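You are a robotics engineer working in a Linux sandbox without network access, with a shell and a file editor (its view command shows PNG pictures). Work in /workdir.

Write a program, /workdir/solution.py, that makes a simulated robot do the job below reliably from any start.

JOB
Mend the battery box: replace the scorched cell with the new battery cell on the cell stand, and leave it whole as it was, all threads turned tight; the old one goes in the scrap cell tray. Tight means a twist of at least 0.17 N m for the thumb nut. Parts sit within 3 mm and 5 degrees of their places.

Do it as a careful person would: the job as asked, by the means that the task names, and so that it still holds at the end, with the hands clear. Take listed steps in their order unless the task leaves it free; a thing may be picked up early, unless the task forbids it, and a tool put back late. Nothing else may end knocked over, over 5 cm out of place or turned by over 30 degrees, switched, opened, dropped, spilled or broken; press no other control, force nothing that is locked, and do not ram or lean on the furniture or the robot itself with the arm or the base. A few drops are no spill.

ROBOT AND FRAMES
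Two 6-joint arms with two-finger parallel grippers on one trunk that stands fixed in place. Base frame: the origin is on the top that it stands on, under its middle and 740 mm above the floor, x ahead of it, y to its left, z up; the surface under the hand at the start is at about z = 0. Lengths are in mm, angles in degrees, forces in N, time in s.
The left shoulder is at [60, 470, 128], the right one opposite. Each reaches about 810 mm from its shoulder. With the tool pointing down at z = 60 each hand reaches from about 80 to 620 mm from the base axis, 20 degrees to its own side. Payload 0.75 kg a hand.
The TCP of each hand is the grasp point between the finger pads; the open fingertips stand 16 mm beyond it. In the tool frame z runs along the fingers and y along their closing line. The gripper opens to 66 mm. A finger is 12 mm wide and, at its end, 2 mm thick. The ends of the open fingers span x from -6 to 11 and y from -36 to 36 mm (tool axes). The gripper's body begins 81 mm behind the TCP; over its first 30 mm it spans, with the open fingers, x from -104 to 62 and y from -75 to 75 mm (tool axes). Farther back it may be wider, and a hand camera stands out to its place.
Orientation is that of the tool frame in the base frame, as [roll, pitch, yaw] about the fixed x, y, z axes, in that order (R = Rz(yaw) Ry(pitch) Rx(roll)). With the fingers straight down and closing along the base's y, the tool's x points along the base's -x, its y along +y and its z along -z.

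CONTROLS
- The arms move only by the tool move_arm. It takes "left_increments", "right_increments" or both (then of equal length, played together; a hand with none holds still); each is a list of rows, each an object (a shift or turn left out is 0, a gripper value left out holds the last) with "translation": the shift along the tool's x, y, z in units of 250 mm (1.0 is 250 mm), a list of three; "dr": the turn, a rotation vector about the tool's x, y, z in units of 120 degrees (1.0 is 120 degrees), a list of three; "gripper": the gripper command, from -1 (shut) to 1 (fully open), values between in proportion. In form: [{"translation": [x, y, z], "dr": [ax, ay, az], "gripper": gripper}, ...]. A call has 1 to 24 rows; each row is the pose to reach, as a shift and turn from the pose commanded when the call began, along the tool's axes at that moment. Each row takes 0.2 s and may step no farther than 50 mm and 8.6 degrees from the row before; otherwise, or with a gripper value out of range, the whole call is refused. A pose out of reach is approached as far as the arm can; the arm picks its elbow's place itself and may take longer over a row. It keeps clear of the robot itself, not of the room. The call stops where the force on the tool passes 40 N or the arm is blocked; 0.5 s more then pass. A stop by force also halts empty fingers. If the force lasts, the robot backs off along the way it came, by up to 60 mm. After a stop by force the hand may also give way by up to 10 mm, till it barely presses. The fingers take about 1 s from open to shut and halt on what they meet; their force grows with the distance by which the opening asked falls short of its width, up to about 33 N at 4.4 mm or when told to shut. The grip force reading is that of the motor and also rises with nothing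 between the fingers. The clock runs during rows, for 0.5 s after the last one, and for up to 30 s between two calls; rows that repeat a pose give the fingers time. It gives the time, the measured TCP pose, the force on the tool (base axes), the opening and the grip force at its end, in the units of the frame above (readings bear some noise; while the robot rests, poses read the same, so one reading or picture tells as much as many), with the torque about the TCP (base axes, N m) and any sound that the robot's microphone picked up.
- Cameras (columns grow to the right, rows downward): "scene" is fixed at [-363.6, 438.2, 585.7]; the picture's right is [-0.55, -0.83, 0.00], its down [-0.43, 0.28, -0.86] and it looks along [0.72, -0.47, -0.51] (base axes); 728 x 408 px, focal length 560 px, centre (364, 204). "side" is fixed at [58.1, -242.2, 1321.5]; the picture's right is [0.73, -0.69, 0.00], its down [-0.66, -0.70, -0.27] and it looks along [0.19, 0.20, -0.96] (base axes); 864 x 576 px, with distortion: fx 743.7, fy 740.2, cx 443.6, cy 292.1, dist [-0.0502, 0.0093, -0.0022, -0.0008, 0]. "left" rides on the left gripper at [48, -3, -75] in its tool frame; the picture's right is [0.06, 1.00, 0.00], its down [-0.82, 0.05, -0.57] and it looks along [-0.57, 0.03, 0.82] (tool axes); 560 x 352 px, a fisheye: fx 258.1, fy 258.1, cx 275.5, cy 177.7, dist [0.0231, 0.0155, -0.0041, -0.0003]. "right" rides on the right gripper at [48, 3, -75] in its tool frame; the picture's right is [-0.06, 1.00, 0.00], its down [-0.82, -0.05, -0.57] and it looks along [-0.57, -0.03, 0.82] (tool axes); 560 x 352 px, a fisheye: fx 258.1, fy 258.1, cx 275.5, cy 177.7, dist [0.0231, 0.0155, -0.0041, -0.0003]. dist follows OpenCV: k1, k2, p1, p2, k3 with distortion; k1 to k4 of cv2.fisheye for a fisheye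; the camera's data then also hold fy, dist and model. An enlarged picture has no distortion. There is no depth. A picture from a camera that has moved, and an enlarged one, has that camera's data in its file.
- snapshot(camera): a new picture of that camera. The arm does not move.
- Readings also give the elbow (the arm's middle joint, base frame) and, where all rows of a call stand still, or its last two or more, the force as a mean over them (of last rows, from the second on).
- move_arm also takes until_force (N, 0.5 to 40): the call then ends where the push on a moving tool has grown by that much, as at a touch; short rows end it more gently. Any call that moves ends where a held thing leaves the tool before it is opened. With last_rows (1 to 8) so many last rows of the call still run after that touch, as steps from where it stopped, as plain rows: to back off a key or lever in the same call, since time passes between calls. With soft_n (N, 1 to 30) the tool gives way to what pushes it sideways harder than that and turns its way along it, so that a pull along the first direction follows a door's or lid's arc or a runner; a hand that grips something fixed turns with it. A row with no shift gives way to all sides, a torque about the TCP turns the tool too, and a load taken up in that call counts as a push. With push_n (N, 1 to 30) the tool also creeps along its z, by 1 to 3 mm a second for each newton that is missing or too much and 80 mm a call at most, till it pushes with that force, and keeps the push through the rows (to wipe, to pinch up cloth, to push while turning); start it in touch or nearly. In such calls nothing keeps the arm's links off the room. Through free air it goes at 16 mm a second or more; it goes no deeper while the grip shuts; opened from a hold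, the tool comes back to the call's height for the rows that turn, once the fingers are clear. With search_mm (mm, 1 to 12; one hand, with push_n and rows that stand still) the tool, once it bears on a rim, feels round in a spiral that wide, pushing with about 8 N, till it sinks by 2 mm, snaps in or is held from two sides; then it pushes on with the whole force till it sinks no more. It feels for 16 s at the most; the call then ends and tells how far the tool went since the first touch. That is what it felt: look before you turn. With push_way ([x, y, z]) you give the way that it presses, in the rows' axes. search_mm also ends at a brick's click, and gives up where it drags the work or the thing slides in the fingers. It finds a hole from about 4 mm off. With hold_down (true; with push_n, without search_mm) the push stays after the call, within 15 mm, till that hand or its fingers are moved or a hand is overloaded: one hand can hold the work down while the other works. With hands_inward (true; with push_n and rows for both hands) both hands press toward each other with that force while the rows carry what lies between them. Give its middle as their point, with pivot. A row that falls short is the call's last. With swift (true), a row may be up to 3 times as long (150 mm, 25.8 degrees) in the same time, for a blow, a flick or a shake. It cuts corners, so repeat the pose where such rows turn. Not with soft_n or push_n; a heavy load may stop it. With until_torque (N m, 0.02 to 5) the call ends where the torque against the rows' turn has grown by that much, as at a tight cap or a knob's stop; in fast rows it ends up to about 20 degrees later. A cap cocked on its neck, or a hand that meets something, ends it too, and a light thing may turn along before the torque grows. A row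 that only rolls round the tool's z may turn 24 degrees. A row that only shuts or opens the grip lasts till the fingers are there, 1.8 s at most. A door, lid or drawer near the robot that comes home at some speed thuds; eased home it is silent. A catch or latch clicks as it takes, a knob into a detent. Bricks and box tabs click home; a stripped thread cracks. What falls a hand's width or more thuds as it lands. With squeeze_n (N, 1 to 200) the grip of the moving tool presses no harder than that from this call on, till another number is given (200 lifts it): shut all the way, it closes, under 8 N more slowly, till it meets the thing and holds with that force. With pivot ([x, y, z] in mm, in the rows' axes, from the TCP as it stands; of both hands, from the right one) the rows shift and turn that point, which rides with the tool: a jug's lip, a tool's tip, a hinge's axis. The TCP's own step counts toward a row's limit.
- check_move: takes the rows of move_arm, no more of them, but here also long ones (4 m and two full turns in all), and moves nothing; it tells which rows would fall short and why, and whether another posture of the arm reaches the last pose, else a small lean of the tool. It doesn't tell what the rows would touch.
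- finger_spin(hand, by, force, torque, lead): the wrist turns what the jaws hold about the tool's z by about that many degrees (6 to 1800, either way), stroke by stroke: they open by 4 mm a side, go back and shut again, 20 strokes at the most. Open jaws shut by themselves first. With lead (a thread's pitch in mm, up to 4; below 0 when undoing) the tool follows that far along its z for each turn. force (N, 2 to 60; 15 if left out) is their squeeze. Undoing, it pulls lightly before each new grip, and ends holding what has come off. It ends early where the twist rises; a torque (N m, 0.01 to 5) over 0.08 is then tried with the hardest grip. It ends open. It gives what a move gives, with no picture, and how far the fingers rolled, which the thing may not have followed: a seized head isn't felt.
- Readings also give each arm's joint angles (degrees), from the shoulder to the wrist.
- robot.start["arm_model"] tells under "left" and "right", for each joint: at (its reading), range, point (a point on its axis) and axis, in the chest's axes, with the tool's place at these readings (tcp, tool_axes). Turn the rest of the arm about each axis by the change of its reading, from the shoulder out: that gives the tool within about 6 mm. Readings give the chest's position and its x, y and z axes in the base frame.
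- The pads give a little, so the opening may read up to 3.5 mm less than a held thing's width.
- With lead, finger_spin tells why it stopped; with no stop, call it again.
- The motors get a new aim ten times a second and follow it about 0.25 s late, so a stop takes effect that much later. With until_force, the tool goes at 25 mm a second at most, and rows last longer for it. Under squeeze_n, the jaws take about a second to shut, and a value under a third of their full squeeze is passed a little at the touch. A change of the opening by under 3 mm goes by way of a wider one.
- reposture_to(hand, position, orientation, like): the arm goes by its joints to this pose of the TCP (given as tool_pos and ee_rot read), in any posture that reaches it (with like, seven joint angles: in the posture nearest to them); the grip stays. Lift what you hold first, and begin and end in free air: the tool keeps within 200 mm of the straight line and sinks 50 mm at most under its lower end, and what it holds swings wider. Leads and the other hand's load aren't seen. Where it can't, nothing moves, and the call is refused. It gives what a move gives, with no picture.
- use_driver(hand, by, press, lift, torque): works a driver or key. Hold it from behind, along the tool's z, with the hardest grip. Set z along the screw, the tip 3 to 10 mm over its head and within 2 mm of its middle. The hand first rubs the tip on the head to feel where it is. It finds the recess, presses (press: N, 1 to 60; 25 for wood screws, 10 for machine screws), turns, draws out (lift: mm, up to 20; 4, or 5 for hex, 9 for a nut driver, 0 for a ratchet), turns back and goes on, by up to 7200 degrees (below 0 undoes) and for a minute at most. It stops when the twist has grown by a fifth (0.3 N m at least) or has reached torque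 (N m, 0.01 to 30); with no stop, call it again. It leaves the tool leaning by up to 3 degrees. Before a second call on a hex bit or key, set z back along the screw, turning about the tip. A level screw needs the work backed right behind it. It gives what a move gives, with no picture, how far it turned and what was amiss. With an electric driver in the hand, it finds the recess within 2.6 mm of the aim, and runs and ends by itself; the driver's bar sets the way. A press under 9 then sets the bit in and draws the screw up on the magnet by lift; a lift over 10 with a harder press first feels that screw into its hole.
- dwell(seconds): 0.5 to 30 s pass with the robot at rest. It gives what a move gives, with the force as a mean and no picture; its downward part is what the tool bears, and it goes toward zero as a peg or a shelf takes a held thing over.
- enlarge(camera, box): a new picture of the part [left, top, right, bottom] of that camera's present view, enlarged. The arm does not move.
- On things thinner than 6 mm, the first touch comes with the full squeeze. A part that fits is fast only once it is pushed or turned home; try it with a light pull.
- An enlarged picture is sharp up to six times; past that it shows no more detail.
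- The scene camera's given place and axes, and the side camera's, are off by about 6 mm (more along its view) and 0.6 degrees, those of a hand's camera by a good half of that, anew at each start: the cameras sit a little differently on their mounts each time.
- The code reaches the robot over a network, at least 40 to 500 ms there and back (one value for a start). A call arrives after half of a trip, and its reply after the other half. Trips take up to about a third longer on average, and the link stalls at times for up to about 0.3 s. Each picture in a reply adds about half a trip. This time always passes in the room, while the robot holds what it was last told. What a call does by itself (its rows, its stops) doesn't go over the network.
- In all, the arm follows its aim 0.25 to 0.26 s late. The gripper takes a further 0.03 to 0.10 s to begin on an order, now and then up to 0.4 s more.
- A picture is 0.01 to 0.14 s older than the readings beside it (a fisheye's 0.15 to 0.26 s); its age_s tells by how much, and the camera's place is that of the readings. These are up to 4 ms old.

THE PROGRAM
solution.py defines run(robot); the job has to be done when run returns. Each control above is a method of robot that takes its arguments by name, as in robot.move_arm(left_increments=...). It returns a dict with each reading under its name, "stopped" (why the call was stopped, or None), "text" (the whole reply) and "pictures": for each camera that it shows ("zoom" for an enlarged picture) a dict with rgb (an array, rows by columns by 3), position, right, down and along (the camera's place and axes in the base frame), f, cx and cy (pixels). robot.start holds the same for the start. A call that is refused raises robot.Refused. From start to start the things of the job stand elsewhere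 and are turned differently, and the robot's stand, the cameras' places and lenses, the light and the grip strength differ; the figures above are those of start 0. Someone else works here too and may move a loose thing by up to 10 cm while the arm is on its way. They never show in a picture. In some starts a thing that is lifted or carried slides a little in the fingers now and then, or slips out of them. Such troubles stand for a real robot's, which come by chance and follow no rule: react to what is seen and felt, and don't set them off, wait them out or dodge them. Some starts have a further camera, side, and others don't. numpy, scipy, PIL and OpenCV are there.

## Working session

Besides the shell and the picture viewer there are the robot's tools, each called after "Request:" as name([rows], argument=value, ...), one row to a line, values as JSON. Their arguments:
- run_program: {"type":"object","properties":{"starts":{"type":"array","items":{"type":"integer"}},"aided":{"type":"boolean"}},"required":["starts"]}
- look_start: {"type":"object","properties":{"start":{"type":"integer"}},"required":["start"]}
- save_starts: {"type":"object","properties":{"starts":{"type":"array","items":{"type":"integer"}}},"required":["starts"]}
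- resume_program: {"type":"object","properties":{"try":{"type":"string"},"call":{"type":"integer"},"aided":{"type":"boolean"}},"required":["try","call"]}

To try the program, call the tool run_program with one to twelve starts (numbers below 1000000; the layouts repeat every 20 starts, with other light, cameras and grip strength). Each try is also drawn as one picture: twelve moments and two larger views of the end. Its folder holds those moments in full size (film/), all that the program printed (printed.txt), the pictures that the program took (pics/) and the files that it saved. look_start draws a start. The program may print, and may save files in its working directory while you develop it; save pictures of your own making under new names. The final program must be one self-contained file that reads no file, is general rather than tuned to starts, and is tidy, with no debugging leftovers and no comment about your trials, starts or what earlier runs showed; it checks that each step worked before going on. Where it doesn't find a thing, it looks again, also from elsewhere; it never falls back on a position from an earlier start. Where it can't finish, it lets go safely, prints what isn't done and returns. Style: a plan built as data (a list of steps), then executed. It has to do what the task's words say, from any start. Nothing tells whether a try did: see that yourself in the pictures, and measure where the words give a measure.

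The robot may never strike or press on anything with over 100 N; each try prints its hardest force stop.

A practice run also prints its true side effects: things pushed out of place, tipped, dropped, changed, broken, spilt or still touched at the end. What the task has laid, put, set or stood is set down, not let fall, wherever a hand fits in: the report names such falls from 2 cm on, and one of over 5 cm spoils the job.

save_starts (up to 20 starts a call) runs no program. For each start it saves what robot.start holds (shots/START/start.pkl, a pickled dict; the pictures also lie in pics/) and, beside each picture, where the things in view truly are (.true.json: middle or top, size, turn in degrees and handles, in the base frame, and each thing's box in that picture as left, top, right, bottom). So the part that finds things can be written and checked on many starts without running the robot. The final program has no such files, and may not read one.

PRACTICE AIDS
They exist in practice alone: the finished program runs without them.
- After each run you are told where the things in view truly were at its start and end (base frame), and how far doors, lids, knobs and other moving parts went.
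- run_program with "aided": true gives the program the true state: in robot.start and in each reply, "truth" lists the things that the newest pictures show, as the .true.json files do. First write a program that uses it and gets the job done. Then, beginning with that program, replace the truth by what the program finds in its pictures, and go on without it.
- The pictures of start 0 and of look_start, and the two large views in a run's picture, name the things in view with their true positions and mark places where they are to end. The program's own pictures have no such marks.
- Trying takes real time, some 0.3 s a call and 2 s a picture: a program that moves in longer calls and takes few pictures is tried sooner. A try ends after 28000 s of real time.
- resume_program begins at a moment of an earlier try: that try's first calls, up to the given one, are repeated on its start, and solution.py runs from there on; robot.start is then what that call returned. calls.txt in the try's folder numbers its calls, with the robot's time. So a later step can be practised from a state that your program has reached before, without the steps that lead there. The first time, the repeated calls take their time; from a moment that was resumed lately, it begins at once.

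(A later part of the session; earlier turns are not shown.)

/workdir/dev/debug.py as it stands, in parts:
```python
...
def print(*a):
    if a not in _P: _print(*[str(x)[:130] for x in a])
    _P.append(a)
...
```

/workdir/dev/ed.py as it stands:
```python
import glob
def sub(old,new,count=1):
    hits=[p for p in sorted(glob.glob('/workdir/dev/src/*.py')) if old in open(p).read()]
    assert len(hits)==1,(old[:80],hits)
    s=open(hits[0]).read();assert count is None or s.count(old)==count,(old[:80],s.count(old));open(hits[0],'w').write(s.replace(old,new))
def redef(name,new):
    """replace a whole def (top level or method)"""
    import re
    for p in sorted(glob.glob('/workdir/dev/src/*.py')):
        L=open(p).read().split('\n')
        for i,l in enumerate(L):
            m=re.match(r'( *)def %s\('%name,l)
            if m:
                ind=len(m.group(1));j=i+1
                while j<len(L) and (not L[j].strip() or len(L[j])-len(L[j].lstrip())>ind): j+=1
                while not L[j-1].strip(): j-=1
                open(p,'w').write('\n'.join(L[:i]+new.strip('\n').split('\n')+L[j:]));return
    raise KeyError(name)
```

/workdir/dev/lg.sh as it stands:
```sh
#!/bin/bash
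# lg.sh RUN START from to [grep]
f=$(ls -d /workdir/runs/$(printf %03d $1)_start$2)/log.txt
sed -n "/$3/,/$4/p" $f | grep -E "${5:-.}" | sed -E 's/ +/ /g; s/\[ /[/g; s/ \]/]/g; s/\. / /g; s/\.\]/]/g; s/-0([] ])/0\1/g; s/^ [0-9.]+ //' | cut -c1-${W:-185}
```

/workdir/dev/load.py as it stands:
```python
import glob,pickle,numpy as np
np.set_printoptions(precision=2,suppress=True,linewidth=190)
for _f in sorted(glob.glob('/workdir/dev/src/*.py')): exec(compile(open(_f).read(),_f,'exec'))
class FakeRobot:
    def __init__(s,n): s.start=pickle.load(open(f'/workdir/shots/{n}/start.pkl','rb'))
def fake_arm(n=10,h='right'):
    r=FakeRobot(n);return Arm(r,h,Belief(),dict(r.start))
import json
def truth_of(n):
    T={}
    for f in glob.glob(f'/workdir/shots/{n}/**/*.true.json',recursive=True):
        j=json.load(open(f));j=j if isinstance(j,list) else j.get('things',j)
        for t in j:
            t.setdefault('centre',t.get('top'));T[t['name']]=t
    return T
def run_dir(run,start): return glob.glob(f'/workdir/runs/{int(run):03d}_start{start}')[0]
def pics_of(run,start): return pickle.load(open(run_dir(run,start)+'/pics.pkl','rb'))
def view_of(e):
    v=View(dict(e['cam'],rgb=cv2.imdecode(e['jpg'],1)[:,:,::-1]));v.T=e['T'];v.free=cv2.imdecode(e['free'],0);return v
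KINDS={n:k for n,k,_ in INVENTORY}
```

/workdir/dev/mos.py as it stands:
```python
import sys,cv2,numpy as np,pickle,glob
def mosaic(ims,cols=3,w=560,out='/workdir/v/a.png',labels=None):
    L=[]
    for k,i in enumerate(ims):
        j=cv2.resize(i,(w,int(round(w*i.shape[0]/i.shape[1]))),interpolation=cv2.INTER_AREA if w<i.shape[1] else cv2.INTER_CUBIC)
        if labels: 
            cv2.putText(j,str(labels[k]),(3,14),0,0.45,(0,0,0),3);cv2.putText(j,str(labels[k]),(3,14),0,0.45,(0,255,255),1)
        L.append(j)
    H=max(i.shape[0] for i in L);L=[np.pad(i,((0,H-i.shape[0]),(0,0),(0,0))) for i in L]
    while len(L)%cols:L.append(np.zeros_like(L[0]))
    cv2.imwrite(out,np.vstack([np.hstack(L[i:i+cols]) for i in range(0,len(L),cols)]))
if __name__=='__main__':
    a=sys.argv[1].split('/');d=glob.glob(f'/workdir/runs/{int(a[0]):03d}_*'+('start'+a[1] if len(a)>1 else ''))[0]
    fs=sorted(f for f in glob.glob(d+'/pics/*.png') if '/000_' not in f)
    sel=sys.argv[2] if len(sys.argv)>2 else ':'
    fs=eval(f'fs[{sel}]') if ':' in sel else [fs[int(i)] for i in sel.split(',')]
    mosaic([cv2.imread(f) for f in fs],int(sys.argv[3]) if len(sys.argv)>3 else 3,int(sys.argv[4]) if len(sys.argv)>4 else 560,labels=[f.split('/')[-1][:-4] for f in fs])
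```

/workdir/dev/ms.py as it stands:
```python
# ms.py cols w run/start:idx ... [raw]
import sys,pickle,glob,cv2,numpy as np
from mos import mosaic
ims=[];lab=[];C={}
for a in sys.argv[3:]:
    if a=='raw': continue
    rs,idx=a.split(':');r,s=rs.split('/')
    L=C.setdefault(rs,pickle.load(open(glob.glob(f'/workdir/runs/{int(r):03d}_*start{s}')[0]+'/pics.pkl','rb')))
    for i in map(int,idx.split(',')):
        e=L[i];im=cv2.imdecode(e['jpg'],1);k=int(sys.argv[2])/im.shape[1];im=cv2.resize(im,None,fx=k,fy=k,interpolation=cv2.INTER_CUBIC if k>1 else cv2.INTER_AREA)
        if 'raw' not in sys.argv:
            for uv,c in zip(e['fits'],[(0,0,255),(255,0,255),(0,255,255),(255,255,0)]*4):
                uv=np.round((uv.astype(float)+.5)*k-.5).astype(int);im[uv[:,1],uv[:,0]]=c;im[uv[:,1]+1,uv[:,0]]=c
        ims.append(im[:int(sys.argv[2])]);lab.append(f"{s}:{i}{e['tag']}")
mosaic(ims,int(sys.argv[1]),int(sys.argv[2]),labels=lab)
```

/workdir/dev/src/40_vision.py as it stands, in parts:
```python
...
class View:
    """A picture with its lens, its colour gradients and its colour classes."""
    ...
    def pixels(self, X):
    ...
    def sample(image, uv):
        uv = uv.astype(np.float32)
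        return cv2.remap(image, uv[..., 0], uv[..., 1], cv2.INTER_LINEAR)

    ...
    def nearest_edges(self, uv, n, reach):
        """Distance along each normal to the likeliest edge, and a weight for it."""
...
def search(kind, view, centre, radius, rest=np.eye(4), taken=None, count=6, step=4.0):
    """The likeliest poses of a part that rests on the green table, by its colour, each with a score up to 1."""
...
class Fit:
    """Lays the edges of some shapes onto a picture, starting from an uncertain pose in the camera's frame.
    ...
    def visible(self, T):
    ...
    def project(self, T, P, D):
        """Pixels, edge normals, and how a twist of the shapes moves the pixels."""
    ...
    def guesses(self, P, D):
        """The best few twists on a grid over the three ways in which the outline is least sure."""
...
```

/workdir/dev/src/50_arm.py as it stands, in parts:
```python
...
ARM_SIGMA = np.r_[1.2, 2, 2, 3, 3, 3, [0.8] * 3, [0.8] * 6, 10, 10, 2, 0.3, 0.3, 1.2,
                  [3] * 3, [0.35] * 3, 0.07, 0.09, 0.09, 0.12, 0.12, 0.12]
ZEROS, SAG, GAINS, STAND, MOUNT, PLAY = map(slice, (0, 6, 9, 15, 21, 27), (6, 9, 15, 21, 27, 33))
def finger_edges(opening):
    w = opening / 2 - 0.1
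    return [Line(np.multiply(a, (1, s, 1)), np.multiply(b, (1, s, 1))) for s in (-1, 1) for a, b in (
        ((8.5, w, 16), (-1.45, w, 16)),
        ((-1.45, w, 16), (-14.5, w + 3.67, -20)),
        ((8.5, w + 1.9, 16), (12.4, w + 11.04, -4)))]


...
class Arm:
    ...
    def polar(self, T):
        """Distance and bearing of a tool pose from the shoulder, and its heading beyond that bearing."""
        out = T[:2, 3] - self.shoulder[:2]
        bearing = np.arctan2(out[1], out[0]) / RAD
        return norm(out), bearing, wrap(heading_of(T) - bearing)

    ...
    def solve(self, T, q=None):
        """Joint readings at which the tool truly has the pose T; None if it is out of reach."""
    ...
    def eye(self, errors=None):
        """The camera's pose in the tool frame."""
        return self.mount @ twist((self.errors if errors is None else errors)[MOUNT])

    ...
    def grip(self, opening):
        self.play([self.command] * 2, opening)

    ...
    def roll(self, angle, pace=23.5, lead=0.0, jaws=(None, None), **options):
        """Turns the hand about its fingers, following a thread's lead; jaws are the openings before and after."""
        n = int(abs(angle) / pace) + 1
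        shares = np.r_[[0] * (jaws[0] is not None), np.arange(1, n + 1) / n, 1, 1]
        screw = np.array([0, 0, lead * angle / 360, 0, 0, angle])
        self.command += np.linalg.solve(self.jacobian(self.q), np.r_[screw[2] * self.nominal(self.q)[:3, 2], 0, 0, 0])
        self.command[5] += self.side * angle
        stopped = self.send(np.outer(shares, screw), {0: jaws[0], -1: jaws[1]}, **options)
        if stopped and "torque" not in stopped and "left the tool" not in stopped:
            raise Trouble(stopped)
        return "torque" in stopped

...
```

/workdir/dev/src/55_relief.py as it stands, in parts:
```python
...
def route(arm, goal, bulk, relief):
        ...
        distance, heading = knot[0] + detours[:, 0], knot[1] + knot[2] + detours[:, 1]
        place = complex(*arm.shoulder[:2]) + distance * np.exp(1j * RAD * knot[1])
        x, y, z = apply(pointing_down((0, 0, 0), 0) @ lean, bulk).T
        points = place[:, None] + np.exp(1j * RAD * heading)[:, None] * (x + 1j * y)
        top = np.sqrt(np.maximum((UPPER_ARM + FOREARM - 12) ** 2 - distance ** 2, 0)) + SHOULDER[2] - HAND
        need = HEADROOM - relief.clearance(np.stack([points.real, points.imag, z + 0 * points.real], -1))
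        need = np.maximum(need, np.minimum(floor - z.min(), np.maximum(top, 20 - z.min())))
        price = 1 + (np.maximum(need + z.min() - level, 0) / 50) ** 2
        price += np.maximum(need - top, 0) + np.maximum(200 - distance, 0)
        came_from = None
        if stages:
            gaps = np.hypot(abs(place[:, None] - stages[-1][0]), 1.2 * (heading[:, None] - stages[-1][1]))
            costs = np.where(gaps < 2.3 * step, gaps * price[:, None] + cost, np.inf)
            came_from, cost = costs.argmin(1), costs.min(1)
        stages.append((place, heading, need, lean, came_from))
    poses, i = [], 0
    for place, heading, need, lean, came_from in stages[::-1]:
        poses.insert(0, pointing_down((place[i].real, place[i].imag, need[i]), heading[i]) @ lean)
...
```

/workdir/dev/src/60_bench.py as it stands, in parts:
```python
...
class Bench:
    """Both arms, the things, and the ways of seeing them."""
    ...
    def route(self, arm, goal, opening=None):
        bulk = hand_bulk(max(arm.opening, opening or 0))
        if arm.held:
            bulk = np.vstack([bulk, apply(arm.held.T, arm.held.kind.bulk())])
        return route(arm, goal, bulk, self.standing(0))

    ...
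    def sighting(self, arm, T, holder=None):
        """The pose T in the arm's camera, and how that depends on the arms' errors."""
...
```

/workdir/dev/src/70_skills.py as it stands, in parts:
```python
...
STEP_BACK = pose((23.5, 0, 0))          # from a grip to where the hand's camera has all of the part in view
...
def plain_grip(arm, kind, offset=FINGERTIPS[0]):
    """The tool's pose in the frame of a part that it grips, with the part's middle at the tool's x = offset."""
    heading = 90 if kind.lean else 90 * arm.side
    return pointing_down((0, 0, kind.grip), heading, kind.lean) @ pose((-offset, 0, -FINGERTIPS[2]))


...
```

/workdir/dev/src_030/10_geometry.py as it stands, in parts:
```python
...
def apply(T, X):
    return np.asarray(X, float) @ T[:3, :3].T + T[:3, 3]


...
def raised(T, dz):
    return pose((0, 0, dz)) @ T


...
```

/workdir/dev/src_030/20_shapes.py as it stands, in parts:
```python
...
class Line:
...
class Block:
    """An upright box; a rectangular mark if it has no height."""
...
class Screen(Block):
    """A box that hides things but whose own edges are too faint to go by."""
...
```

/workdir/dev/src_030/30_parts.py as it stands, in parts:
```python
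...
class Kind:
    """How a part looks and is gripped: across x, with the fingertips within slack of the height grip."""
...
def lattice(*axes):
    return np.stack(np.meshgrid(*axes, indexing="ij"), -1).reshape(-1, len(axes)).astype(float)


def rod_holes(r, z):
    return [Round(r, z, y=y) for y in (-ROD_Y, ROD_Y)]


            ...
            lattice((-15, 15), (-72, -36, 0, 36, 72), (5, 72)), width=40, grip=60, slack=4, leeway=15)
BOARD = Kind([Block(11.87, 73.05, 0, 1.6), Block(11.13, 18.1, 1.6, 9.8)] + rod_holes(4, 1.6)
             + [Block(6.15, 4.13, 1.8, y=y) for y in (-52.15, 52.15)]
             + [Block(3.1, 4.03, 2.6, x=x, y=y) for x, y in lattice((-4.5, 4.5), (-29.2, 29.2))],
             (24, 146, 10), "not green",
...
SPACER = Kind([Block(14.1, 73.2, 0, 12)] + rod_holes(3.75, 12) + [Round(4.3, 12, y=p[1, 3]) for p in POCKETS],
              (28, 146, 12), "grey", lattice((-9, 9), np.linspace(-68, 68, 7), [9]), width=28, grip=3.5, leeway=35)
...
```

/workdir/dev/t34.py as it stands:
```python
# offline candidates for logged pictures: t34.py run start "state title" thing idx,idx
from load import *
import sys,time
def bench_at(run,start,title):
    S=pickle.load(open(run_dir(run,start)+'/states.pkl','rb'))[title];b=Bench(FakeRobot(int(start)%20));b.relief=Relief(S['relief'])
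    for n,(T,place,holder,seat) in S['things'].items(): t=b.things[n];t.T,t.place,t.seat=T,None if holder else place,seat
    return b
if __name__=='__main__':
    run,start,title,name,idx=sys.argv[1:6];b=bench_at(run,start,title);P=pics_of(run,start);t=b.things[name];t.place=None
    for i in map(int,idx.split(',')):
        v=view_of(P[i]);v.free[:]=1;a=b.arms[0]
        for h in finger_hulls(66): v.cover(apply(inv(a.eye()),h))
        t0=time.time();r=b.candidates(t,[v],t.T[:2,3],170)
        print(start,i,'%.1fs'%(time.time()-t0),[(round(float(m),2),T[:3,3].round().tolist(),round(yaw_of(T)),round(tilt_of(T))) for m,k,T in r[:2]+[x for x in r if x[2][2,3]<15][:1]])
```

View /workdir/v/a.png

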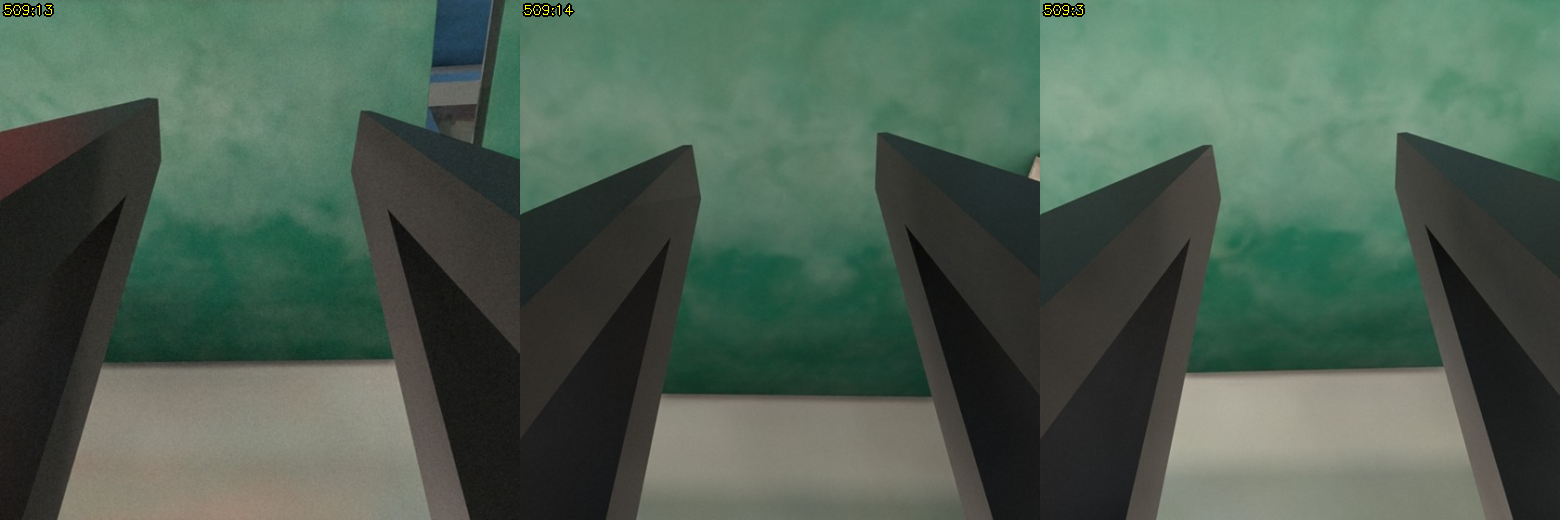

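```bash
cd /workdir/dev; cat > t40.py <<'E'
from load import *
import sys
def fingers(run,st,i,k,op,scale=1):
    P=pics_of(run,st);S=pickle.load(open(run_dir(run,st)+'/states.pkl','rb'))['end'];b=Bench(FakeRobot(st%20));a=b.arms[k];a.mount=S['arms'][k][1]
    v=view_of(P[i]);v.free[:]=1;Z,H=b.sighting(a,np.eye(4),a);return Fit(v,finger_edges(op),Z,scale**2*H@b.belief.cov@H.T,step=2)
if __name__=='__main__':
  for s in (1,1.5,2):
    f=fingers(32,509,13,1,30,s);print(s,f.support,f.shift,f.view.f,f.view.w,np.sqrt(np.diag(f.cov)));P,D=f.visible(f.start);print(np.array(f.guesses(P,D)))
  M=[]
  for d in sorted(glob.glob('/workdir/runs/03[012]_start*')):
    S=pickle.load(open(d+'/states.pkl','rb'))['end'];M+=[a[0][MOUNT] for a in S['arms']]
  print(np.mean(M,0),np.std(M,0),np.abs(M).max(0))
E
python3 t40.py; grep -n -m3 -E 'left' ../runs/032_start509/calls.txt | cut -c1-150
```

```text
1 0.6594202898550725 [ 6.73 -0.97 -3.98  0.2  -0.35 -0.48] 625.5 560 [3.03 3.05 3.01 0.35 0.35 0.35]
[[ 0.    0.    0.    0.    0.    0.  ]
 [ 6.7   0.3  -2.82 -0.01  0.08 -0.01]
 [ 6.68 -1.03 -2.8   0.01  0.08  0.01]
 [ 5.35 -1.42 -0.7   0.02  0.08  0.02]]
1.5 0.9782608695652174 [ 8.09 -0.44 -8.03  0.32 -0.43  0.02] 625.5 560 [4.55 4.57 4.52 0.53 0.53 0.53]
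[[ 0.    0.    0.    0.    0.    0.  ]
 [ 7.88 -0.89 -6.46  0.    0.05  0.  ]
 [ 8.79 -0.28 -9.21 -0.01  0.03 -0.01]
 [ 7.    0.5  -3.74 -0.02  0.07 -0.01]]
2 0.9782608695652174 [ 8.09 -0.44 -8.04  0.33 -0.46  0.03] 625.5 560 [6.07 6.1  6.03 0.7  0.7  0.7 ]
[[  0.     0.     0.     0.     0.     0.  ]
 [  9.36  -0.29  -9.01  -0.01   0.04  -0.01]
 [  9.41  -0.36 -13.05  -0.02  -0.01  -0.01]
 [  4.59  -1.81   1.59   0.03   0.1    0.02]]
[ 0.18 -0.35  0.35 -0.03  0.05  0.01] [1.92 1.9  4.62 0.2  0.24 0.23] [ 4.66  5.49 10.87  0.47  0.59  0.71]
```

```bash
cd /workdir/dev; cat > /tmp/e.py <<'E'
from ed import *
sub("[3] * 3, [0.35] * 3, 0.07","3, 3, 7, [0.35] * 3, 0.07")
E
PYTHONPATH=. python3 /tmp/e.py; cat > /tmp/t.py <<'E'
from t40 import *
from t34 import bench_at
R=[]
for d in sorted(glob.glob('/workdir/runs/03[012]_start*')):
    run,st=int(d.split('/')[-1][:3]),int(d[-3:]);n=2+('side' in pickle.load(open(f'/workdir/shots/{st%20}/start.pkl','rb'))['pictures'])
    R+=[round(fingers(run,st,3,0,30).support,2),round(fingers(run,st,13 if st==509 else 0,1,30).support,2)] if st==509 else [round(fingers(run,st,3,0,30).support,2)]
print(np.array(R))
b=bench_at(32,504,'take off the spacer');S=pickle.load(open(run_dir(32,504)+'/states.pkl','rb'))['take off the spacer'];a=b.arms[0];a.errors[:]=S['arms'][0][0];a.q=S['arms'][0][2];a.readings['right_grip_width']=44
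t=b.things['spacer'];g=raised(t.T@plain_grip(a,SPACER)@STEP_BACK,38.5);c,w=b.route(a,g,48)
for T in w[:14]: print(T[:3,3].round(),np.round(a.polar(T)),a.solve(T) is not None)
E
PYTHONPATH=. python3 /tmp/t.py
```

```text
Traceback (most recent call last):
  File "/tmp/t.py", line 1, in <module>
    from t40 import *
  File "/workdir/dev/t40.py", line 1, in <module>
    from load import *
  File "/workdir/dev/load.py", line 3, in <module>
    for _f in sorted(glob.glob('/workdir/dev/src/*.py')): exec(compile(open(_f).read(),_f,'exec'))
                                                          ~~~~^^^^^^^^^^^^^^^^^^^^^^^^^^^^^^^^^^^^
  File "/workdir/dev/src/10_geometry.py", line 5, in <module>
    import cv2
ModuleNotFoundError: No module named 'cv2'
```

```bash
cd /workdir/dev; W=190 ./lg.sh 32 514 "put back the board" "put back the hood" | grep -v ' mv ' | tail -9;  W=190 ./lg.sh 32 507 "tighten the right" "take the hands" | grep -v ' mv ' | grep -v nest | cut -c1-150| awk '/roll/{printf "%s %s %s %s; ",$4,$(NF-3),$(NF-1),$NF;next}{print}'
```

```text
1079.9 c697 p118 r board hand ok 0.66/0.66 n468 [-0.2 0.1 0 0 0.1 0.5] at [165.5 -38.2 86.8] tilt 0.2 in [3.2 0.1 21.1] TRUE [160 -38 93] tilt 0 yaw -90.0 d [0.6 0.3 -1.2]
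1079.9 c697 > let_go right
1084.5 c700 > sits board
1088.0 c704 p119 r nest fixed ok 0.83 n386 [-0.1 0.1 0.3 0 0 0] at [165.2 -40.2 0] tilt 0.2 
1088.0 c704 p119 r board box FAIL 0.58/0.65 n531 [0.9 0.5 0.1 -0.7 -0.5 0.4] at [165.2 -39.4 87.9] tilt 0.2 TRUE [160 -38 93] tilt 0 yaw -90.0 d [0.2 -1 -0.1]
1088.0 c704 > sits board
1091.5 c708 p120 r nest fixed ok 0.80/0.80 n390 [0.2 -0.2 0.1 0 0 -0.1] at [165.2 -40.2 0] tilt 0.2 
1091.5 c708 p120 r board box ok 0.57/0.65 n522 [1 0.5 0.2 -0.8 -0.6 0.4] at [166.2 -39 88.1] tilt 1.2 TRUE [160 -38 93] tilt 0 yaw -90.0 d [1.1 -0.5 0.1]
1091.5 c708 == put back the hood cpu 79
1474.8 c933 == tighten the right thumb nut cpu 93
1474.8 c933 > twist_tight right right nut
1474.8 c933 > straddle right right nut
1478.6 c936 p149 r right nut box ok 0.93 n204 [-0.4 1.3 -0.2 0 0 0] at [157.9 -157.2 101.5] tilt 0.1 TRUE [160 -155 109] tilt 0 yaw 11.0 d [0.6 -0.5 0
1489.8 c946 p150 r right nut box ok 0.90 n228 [0.1 0.5 -0.8 0 0 0] at [157.9 -156.9 101.1] tilt 0.1 TRUE [160 -155 109] tilt 0 yaw 11.0 d [0.7 -0.2 -0
-30 M-0.10 o44.2 g0; 3 M0.10 o44.2 g0; 3 M0.09 o44.2 g0; 3 M0.14 o44.2 g0; 3 M0.10 o44.2 g0; 3 M0.08 o44.2 g0; 3 M0.15 o44.2 g0; 0 M0.05 o22.8 g33; 3 M0.17 o22.8 g33; 3 M0.21 o22.8 g33; 3 M0.21 o22.8 g33; 3 M0.19 o22.8 g33; 3 M0.23 o22.8 g33; 3 M0.23 o22.8 g33; 3 M0.29 o22.8 g34; 3 M0.26 o22.8 g33; 3 M0.31 o22.8 g33; 3 M0.29 o22.8 g33; 3 M0.28 o22.7 g33; 3 M0.28 o22.6 g33; 3 M0.18 o22.6 g33; 3 M0.29 o22.4 g33; 1520.3 c970 > run_down right right nut
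1520.3 c970 > straddle right right nut
1523.6 c973 p151 r right nut box ok 0.94 n204 [-0.1 -0.4 -0.3 0 0.1 0] at [157.8 -157.3 101] tilt 0.1 TRUE [160 -156 109] tilt 0 yaw -16.0 d [0.6 0.3 
1535.6 c984 p152 r right nut box ok 0.88 n228 [0.1 0.2 -0.4 0 -0.1 0] at [157.9 -157.2 100.8] tilt 0.1 TRUE [160 -156 109] tilt 0 yaw -16.0 d [0.7 0.4
-99 M-0.03 o22.7 g33; 1539.0 c986 !! move_arm stopped in row 2 (right hand): the torque grew by the amount asked; the commanded pose is now the measured one []
234 M-0.35 o22.2 g33; 115 M0.09 o44.2 g0; 1542.5 c987 > twist_tight right right nut
1542.5 c987 > straddle right right nut
1546.8 c991 p153 r right nut box ok 0.90 n204 [-0.5 0.5 -0.4 0 0.1 0] at [158.1 -157.5 101] tilt 0.2 TRUE [160 -156 109] tilt 0 yaw -11.0 d [0.9 0.2 -
1557.5 c1001 p154 r right nut box ok 0.85 n228 [0.1 0.4 -0.4 0 -0.2 0] at [158.2 -157.2 100.8] tilt 0.1 TRUE [160 -156 109] tilt 0 yaw -11.0 d [0.9 0.
-30 M-0.08 o44.2 g0; 3 M0.10 o44.2 g0; 3 M0.10 o44.2 g0; 3 M0.14 o44.2 g0; 3 M0.05 o44.2 g0; 3 M0.11 o44.2 g0; 3 M0.13 o44.2 g0; 0 M0.06 o22.6 g33; 3 M0.23 o22.6 g33; 3 M0.27 o22.4 g32; 3 M0.28 o22.3 g33; 3 M0.31 o22.2 g33; 3 M0.45 o22.2 g33; 1 M0.42 o22.2 g33; 1578.3 c1017> sits right nut
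1580.6 c1020 p155 r right nut box ok 0.93 n204 [-0.3 0.4 -0.2 0 0.1 0] at [157.9 -156.9 100.8] tilt 0.1 TRUE [160 -156 109] tilt 0 yaw -18.0 d [0.6 0.
1580.6 c1020== take the hands clear cpu 95
```

```bash
cd /workdir/dev; cp /tmp/t.py t41.py; python3 t41.py; cat sup.py | head -30; python3 - <<'E'
import glob,re,collections,numpy as np
D=collections.defaultdict(list)
for f in glob.glob('/workdir/runs/03[012]_start*/log.txt'):
    for l in open(f):
        m=re.search(r'p(\d+) [rl] (.*) (table|box|hand|fixed|tray) (ok|FAIL) ([\d./]+) n(\d+)',l)
        if m and int(m[6])>0: D[m[2].replace('left ','').replace('right ',''),m[3]].append((float(m[5].split('/')[0]),f[14:17]+'/'+f[-11:-8]+':'+m[1]))
for k,v in sorted(D.items()):
    v.sort();print(k,len(v),np.percentile([x[0] for x in v],[5,50]).round(2),v[:3] if v[0][0]<.66 else '')
E
```

```text
[1.   0.99 0.99 0.99 1.   0.99 1.   0.31 0.99 1.   0.98 0.99 0.25 0.98 0.2  0.19 0.99 0.97 0.99 0.99 1.   0.98 1.   0.98 0.99 1.   0.99 0.99 0.99 0.98 1.   0.98 0.99 0.99 0.99 1.   1.  ]
[ 321. -596.   51.] [290. -26. 146.] True
[ 313. -570.   79.] [272. -22. 149.] True
[ 302. -546.  106.] [253. -17. 153.] True
[ 288. -524.  106.] [235. -13. 157.] True
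[ 274. -505.  106.] [216.  -9. 160.] True
[ 279. -489.  106.] [220.  -5. 164.] True
[ 261. -473.  106.] [201.  -1. 167.] True
[ 264. -458.  106.] [205.   3. 162.] True
[ 267. -443.  106.] [208.   7. 157.] True
[ 267. -427.  106.] [212.  12. 160.] True
[ 267. -412.  106.] [215.  16. 155.] True
[ 266. -396.  106.] [219.  20. 150.] True
[ 243. -388.  106.] [200.  24. 135.] True
[ 240. -374.  106.] [204.  28. 130.] True
import re,sys,glob,collections,numpy as np
C=collections.defaultdict(list);W=[]
for run in sys.argv[1].split(','):
  for f in sorted(glob.glob(f'/workdir/runs/{int(run):03d}_*/log.txt')):
    st=run+'/'+f.split('start')[1][:-8]
    for l in open(f):
        m=re.search(r' p(\d+) [rl] (.*?) (table|hand|box|tray|fixed) (ok|FAIL) (\S+) n(\d+)(?:.* d \[(.*?)\])?',l)
        if not m: continue
        s=max(map(float,m[5].split('/')));d=np.abs(np.array(m[7].split(),float)).max() if m[7] else 0
        if d<5 or m[2]=='tray': C[m[2].split()[-1] if 'nut' in m[2] else m[2],m[3]].append((s,st+':'+m[1],int(m[6])))
        elif m[4]=='ok': W.append((st,m[1],m[2],m[3],s,d))
for k in sorted(C):
    v=sorted(x for x in C[k] if x[2]);s=[x[0] for x in v];print(k,len(v),np.percentile(s,[2,10,50]).round(2),[(x[0],x[1]) for x in v[:3]])
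print(len(W),[w for w in W if w[0]!='24/204'][:12])
('bar', 'box') 104 [0.76 0.92] 
('bar', 'hand') 208 [0.88 0.99] 
('bar', 'table') 113 [0.96 1.  ] [(0.05, '032/517:104'), (0.86, '032/517:103'), (0.91, '032/517:68')]
('board', 'box') 109 [0.66 0.75] [(0.57, '032/514:120'), (0.58, '032/514:119'), (0.63, '031/419:61')]
('board', 'hand') 207 [0.7  0.78] [(0.65, '031/404:124'), (0.65, '031/419:118'), (0.65, '032/419:121')]
('board', 'table') 102 [0.77 0.84] 
('box', 'fixed') 545 [0.83 0.9 ] 
('carrier', 'box') 267 [0.57 0.81] [(0.18, '032/517:153'), (0.3, '032/419:145'), (0.35, '032/501:142')]
('hood', 'box') 243 [0.82 0.96] [(0.54, '032/505:142'), (0.72, '032/518:134'), (0.76, '030/316:54')]
('hood', 'hand') 205 [0.95 0.98] [(0.55, '030/209:56'), (0.84, '032/518:61'), (0.87, '032/518:124')]
('hood', 'table') 104 [0.94 0.99] 
('nest', 'fixed') 1707 [0.8  0.98] 
('new cell', 'box') 33 [0.92 0.96] 
('new cell', 'hand') 133 [0.84 0.91] [(0.32, '030/316:89'), (0.4, '031/410:91'), (0.77, '032/508:87')]
('new cell', 'table') 103 [0.92 0.97] 
('nut', 'box') 551 [0.83 0.9 ] 
('nut', 'hand') 409 [0.85 0.92] 
('nut', 'table') 206 [0.85 0.9 ] 
('scorched cell', 'box') 68 [0.69 0.81] [(0.61, '031/419:77'), (0.65, '032/514:76'), (0.66, '032/419:77')]
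('scorched cell', 'hand') 124 [0.83 0.89] 
('scorched cell', 'table') 89 [0.82 0.88] 
('scorched cell', 'tray') 33 [0.83 0.93] 
('spacer', 'box') 101 [0.82 0.94] 
('spacer', 'hand') 203 [0.89 0.96] 
('spacer', 'table') 108 [0.91 0.99] [(0.15, '030/316:95'), (0.15, '032/508:92'), (0.78, '030/316:98')]
('tray', 'table') 68 [0.85 1.  ] 
```

```bash
cd /workdir/dev; cat > /tmp/e.py <<'E'
from ed import *
sub('''        price += np.maximum(need - top, 0) + np.maximum(200 - distance, 0)
''','''        price += np.maximum([need - top, 200 - distance, abs(heading - knot[1]) - 148], 0).sum(0)
''')
sub('''        if stopped and "torque" not in stopped and "left the tool" not in stopped:
''','''        if stopped and "torque" not in stopped and "left the tool" not in stopped:
            self.grip(self.opening + 12)
''')
E
PYTHONPATH=. python3 /tmp/e.py; cat > t42.py <<'E'
# per-edge support of a kind: t42.py name
from load import *
import sys,collections
name=sys.argv[1];kind=KINDS[name];A=collections.defaultdict(lambda:np.zeros((3,2)))
for d in sorted(glob.glob('/workdir/runs/03[12]_start*')):
    P=pickle.load(open(d+'/pics.pkl','rb'))
    if name=='board' and P[3]['cam'].get('f')!=P[3]['cam'].get('f') : print(d)
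    for e in P:
        for c in e.get('cases',[]):
            if c['name']!=name: continue
            v=view_of(e);f=Fit(v,kind.shapes,c['start'],c['covs'][0],[(KINDS[n].shapes,T) for n,T in c['screens']]);X,D=f.visible(f.T)
            uv,n,J,share=f.project(f.T,X,D);dist,st=v.nearest_edges(uv,n,1.5);on=(abs(dist)<1.2)&(st>0)
            for x,dd,s,o in zip(X,D,share,on):
                ax=abs(dd).argmax() if abs(dd).max()>.9999 else 3
                key=(round(x[2],1) if ax!=2 else 'v','xyzr'[ax],round(abs(x[1 if ax!=1 else 0]),1) if ax<3 else '')
                A[key][['table','hand','box','tray'].index(c['place'])%3]+=(s*o,s)
tot=sum(A.values())
for k,v in sorted(A.items(),key=str):
    if v[:,1].sum()>.008*tot[:,1].sum(): print(*k,(v[:,0]/(v[:,1]+1e-9)).round(2),(v[:,1]/tot[:,1]).round(2))
E
python3 t42.py board; python3 ms.py 3 520 32/514:119,118,76 31/419:77,61 32/517:153; python3 -c "
from load import *
print([(d[-3:],pickle.load(open(d+'/pics.pkl','rb'))[3]['cam']['f']) for d in np.array(sorted(glob.glob('/workdir/runs/03[012]_start*')))[[0,7,12,14,15]]])"
```

```text
v z 18.1 [0.75 0.72 0.64] [0.01 0.02 0.02]
0.0 y 11.9 [0.92 0.99 0.95] [0.03 0.   0.03]
1.6 r  [0.95 0.93 0.8 ] [0.07 0.06 0.06]
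1.6 x 18.1 [0.84 0.89 0.78] [0.04 0.05 0.03]
1.6 x 73.0 [1.   0.99 0.97] [0.04 0.05 0.05]
1.6 y 11.9 [0.97 0.92 0.76] [0.33 0.33 0.34]
1.8 x 48.0 [0.91 0.88 0.91] [0.04 0.05 0.04]
1.8 x 56.3 [0.97 0.98 0.94] [0.03 0.03 0.03]
1.8 y 6.2 [0.95 0.79 0.73] [0.04 0.05 0.04]
2.6 x 25.2 [0.81 0.83 0.85] [0.04 0.05 0.03]
2.6 x 33.2 [0.91 0.9  0.88] [0.04 0.05 0.03]
2.6 y 1.4 [0.37 0.38 0.41] [0.05 0.06 0.05]
2.6 y 7.6 [0.29 0.27 0.36] [0.05 0.06 0.05]
9.8 x 18.1 [0.33 0.28 0.34] [0.07 0.09 0.07]
9.8 y 11.1 [0.99 0.87 0.69] [0.12 0.05 0.11]
[('201', 634.1), ('308', 743.7), ('400', 743.7), ('404', 743.7), ('406', 743.7)]
```

View /workdir/v/a.png

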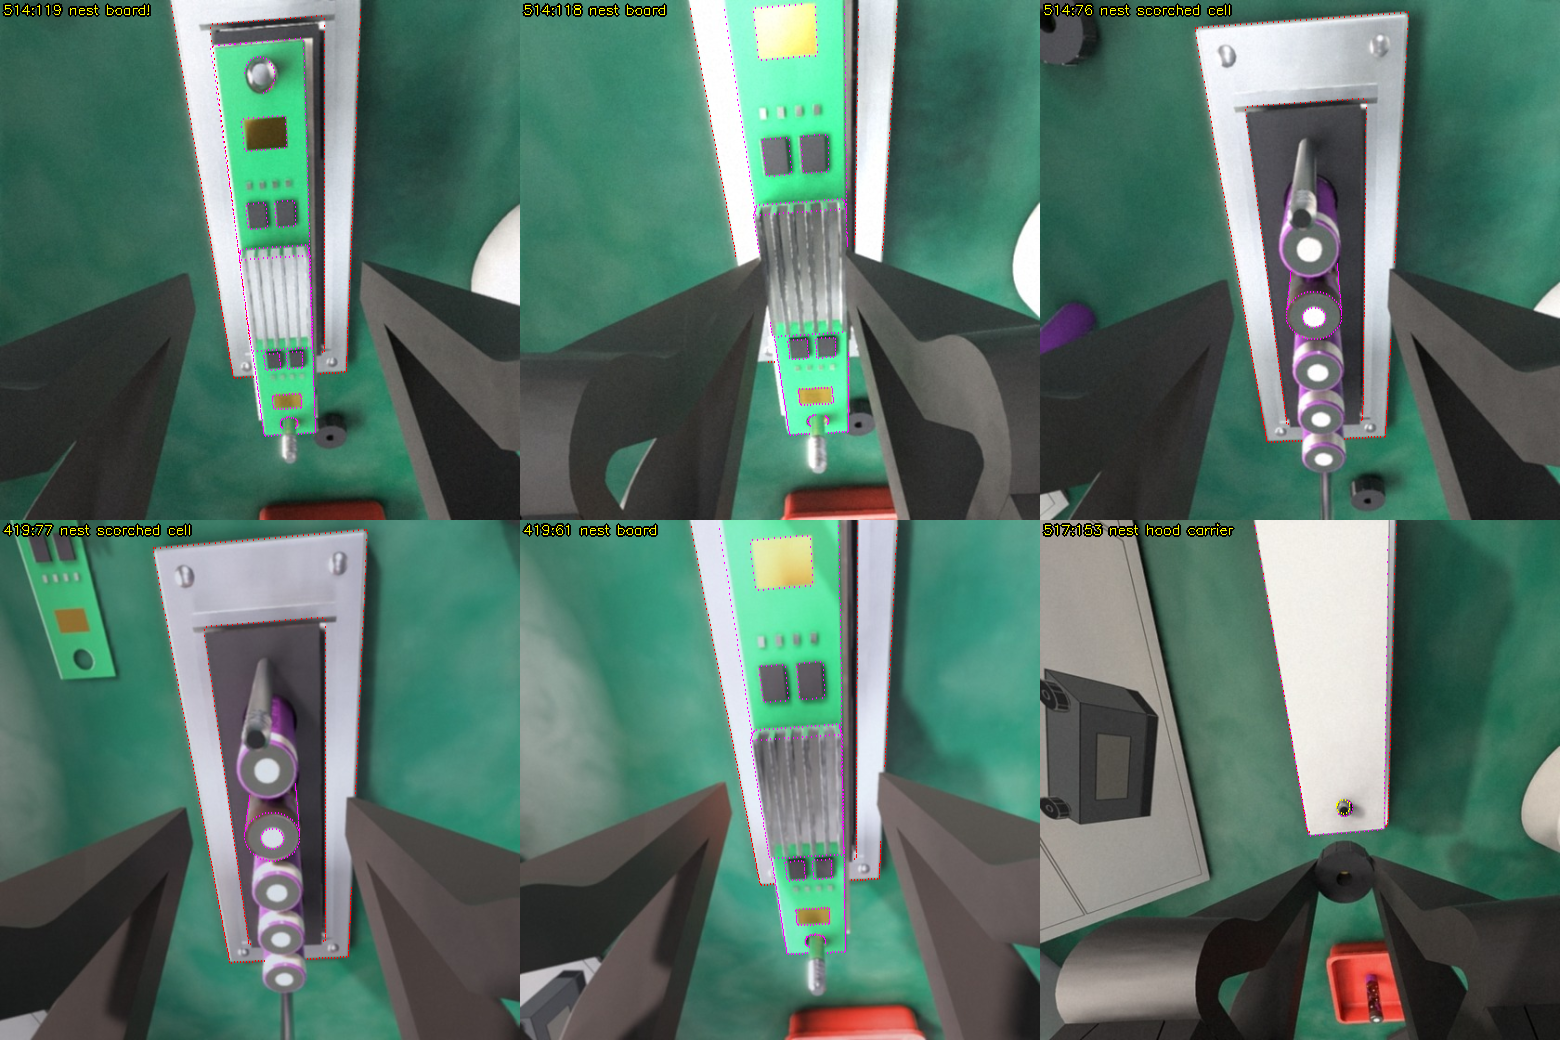

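```bash
cd /workdir/dev; cat > t43.py <<'E'
from load import *
C=[]
for d in sorted(glob.glob('/workdir/runs/03[012]_start*')):
    for e in pickle.load(open(d+'/pics.pkl','rb')):
        C+=[(e,c) for c in e.get('cases',[]) if c['name']=='board']
def shapes(cx=4.5,hx=3.1,z=2.6,sink=0):
    S=[Block(11.13,18.1,1.6,9.8)] if not sink else [Screen(11.13,18.1,1.6,9.8),Block(11.13,18.1,1.6)][:1+(sink==2)]+[Line((x,-18,9.8),(x,18,9.8)) for x in(-11.13,11.13)]
    return [Block(11.87,73.05,0,1.6)]+S+rod_holes(4,1.6)+[Block(6.15,4.13,1.8,y=y) for y in(-52.15,52.15)]+[Block(hx,4.03,z,x=x,y=y) for x,y in lattice((-cx,cx),(-29.2,29.2))]
V=[(view_of(e),c) for e,c in C[::5]]
def test(**k):
    R=[]
    for v,c in V:
        f=Fit(v,shapes(**k),c['start'],c['covs'][0],[(KINDS[n].shapes,T) for n,T in c['screens']]);R.append((f.support,f.endwise))
    print(k,np.mean(R,0).round(3).tolist(),np.min(R,0))
if __name__=='__main__':
    test()
    for cx,hx in((5,3.1),(4.5,3.5),(4.5,3.3),(4.5,2.8),(4.2,3.1),(5,3.5)): test(cx=cx,hx=hx)
    test(sink=1);test(sink=2)
E
python3 t43.py
```

```text
{} [0.779, 0.767] [0.62 0.63]
{'cx': 5, 'hx': 3.1} [0.796, 0.76] [0.66 0.53]
{'cx': 4.5, 'hx': 3.5} [0.8, 0.763] [0.62 0.61]
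{'cx': 4.5, 'hx': 3.3} [0.792, 0.768] [0.64 0.65]
{'cx': 4.5, 'hx': 2.8} [0.785, 0.77] [0.64 0.52]
{'cx': 4.2, 'hx': 3.1} [0.79, 0.77] [0.64 0.65]
{'cx': 5, 'hx': 3.5} [0.775, 0.744] [0.62 0.51]
{'sink': 1} [0.833, 0.9] [0.66 0.6 ]
{'sink': 2} [0.832, 0.888] [0.67 0.75]
```

```bash
cd /workdir/dev; cat > t44.py <<'E'
from t43 import *
from scipy.signal import find_peaks
xs=np.arange(-13,13,.05)
for v,c in [x for x in V if x[1]['place']=='table'][:6]:
    f=Fit(v,shapes(sink=2)[:-4],c['start'],c['covs'][0]);o=[]
    for y in(-29.2,29.2):
        uv=v.pixels(apply(f.T,lattice(xs,y+np.arange(-2,2.1,1),[2.6]).reshape(len(xs),5,3)));p=View.sample(v.rgb.astype(np.float32),uv).mean(1)[:,1]
        g=abs(np.gradient(cv2.GaussianBlur(p[None],(0,0),4)[0]));k=find_peaks(g,height=g.max()*.4,distance=20)[0];o.append(xs[k].round(1))
    print(*o)
E
python3 t44.py
```

```text
[-11.7  -7.2  -1.    1.8   8.   11.7] [-11.7  -8.2  -2.1   0.8   7.   11.7]
[-11.8  -7.2  -0.9   1.8   8.2  11.7] [-12.   -8.1  -2.    0.7   7.1  11.8]
[-11.8  -1.3   7.9  11.7] [-11.8  -8.3  -2.3   0.7   6.9  11.7]
[-11.6  -7.2  -1.2   1.8   7.9  11.8] [-11.7  -8.3  -2.3   0.8   6.8  11.7]
[-11.7  -1.2   1.2   7.9  11.8] [-11.7  -8.2  -2.2   0.8   6.9  11.9]
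[-11.7  -1.3   7.7  11.8] [-11.7  -8.3  -2.3   0.6   6.7  11.9]
```

```bash
cd /workdir/dev; cat > /tmp/e.py <<'E'
from ed import *
sub('''BOARD = Kind([Block(11.87, 73.05, 0, 1.6), Block(11.13, 18.1, 1.6, 9.8)] + rod_holes(4, 1.6)
''','''BOARD = Kind([Block(11.87, 73.05, 0, 1.6), Screen(11.13, 18.1, 1.6, 9.8)] + rod_holes(4, 1.6)
             + [Line((x, -18, 9.8), (x, 18, 9.8)) for x in (-11.13, 11.13)]
''')
sub('''             + [Block(3.1, 4.03, 2.6, x=x, y=y) for x, y in lattice((-4.5, 4.5), (-29.2, 29.2))],''',
'''             + [Block(3.07, 4.03, 2.6, x=x * end, y=29.2 * end) for x, end in lattice((-5, 4), (-1, 1))],''')
E
PYTHONPATH=. python3 /tmp/e.py; python3 t42.py board; python3 t42.py "scorched cell"
```

```text
0.0 y 11.9 [0.88 0.98 0.9 ] [0.02 0.   0.05]
1.6 r  [0.96 0.93 0.79] [0.07 0.07 0.06]
1.6 x 73.0 [1.   0.99 0.97] [0.05 0.05 0.05]
1.6 y 11.9 [0.97 0.94 0.78] [0.34 0.37 0.33]
1.8 x 48.0 [0.97 0.92 0.92] [0.04 0.06 0.04]
1.8 x 56.3 [0.97 0.98 0.91] [0.03 0.03 0.03]
1.8 y 6.2 [0.96 0.78 0.75] [0.04 0.05 0.04]
2.6 x 25.2 [0.75 0.72 0.76] [0.04 0.05 0.03]
2.6 x 33.2 [0.98 0.93 0.93] [0.04 0.05 0.03]
2.6 y 0.9 [0.83 0.75 0.68] [0.02 0.03 0.02]
2.6 y 1.9 [0.82 0.69 0.73] [0.02 0.03 0.02]
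2.6 y 7.1 [0.89 0.83 0.77] [0.02 0.03 0.02]
2.6 y 8.1 [0.87 0.78 0.7 ] [0.02 0.03 0.02]
9.8 y 11.1 [0.99 0.92 0.74] [0.24 0.11 0.22]
v z 0.8 [0.72 0.88 0.52] [0.02 0.   0.01]
v z 1.0 [0.78 0.89 0.78] [0.02 0.01 0.01]
v z 1.1 [0.84 0.92 0.82] [0.03 0.01 0.02]
v z 1.2 [0.76 0.84 0.68] [0.01 0.02 0.01]
v z 1.3 [0.9  0.88 0.86] [0.02 0.01 0.02]
v z 1.4 [0.8  0.78 0.94] [0.02 0.01 0.01]
v z 1.5 [0.8  0.94 0.71] [0.02 0.01 0.01]
v z 1.6 [0.77 0.8  0.69] [0.03 0.01 0.02]
v z 1.7 [0.79 0.9  0.81] [0.03 0.02 0.02]
v z 1.8 [0.68 0.82 0.81] [0.01 0.02 0.03]
v z 1.9 [0.84 0.79 0.97] [0.01 0.02 0.01]
v z 2.0 [0.69 0.79 0.86] [0.02 0.01 0.02]
v z 2.1 [0.73 0.77 0.92] [0.02 0.02 0.01]
v z 2.2 [0.63 0.79 0.84] [0.01 0.01 0.01]
v z 2.3 [0.79 0.73 0.68] [0.01 0.01 0.01]
v z 2.4 [0.81 0.83 0.  ] [0.01 0.01 0.  ]
v z 3.0 [0.83 0.86 0.  ] [0.01 0.01 0.  ]
1.1 r  [0.93 0.96 0.  ] [0.16 0.23 0.  ]
64.2 r  [0.96 0.87 0.72] [0.32 0.27 0.47]
65.0 r  [0.92 0.85 0.99] [0.13 0.19 0.19]
```

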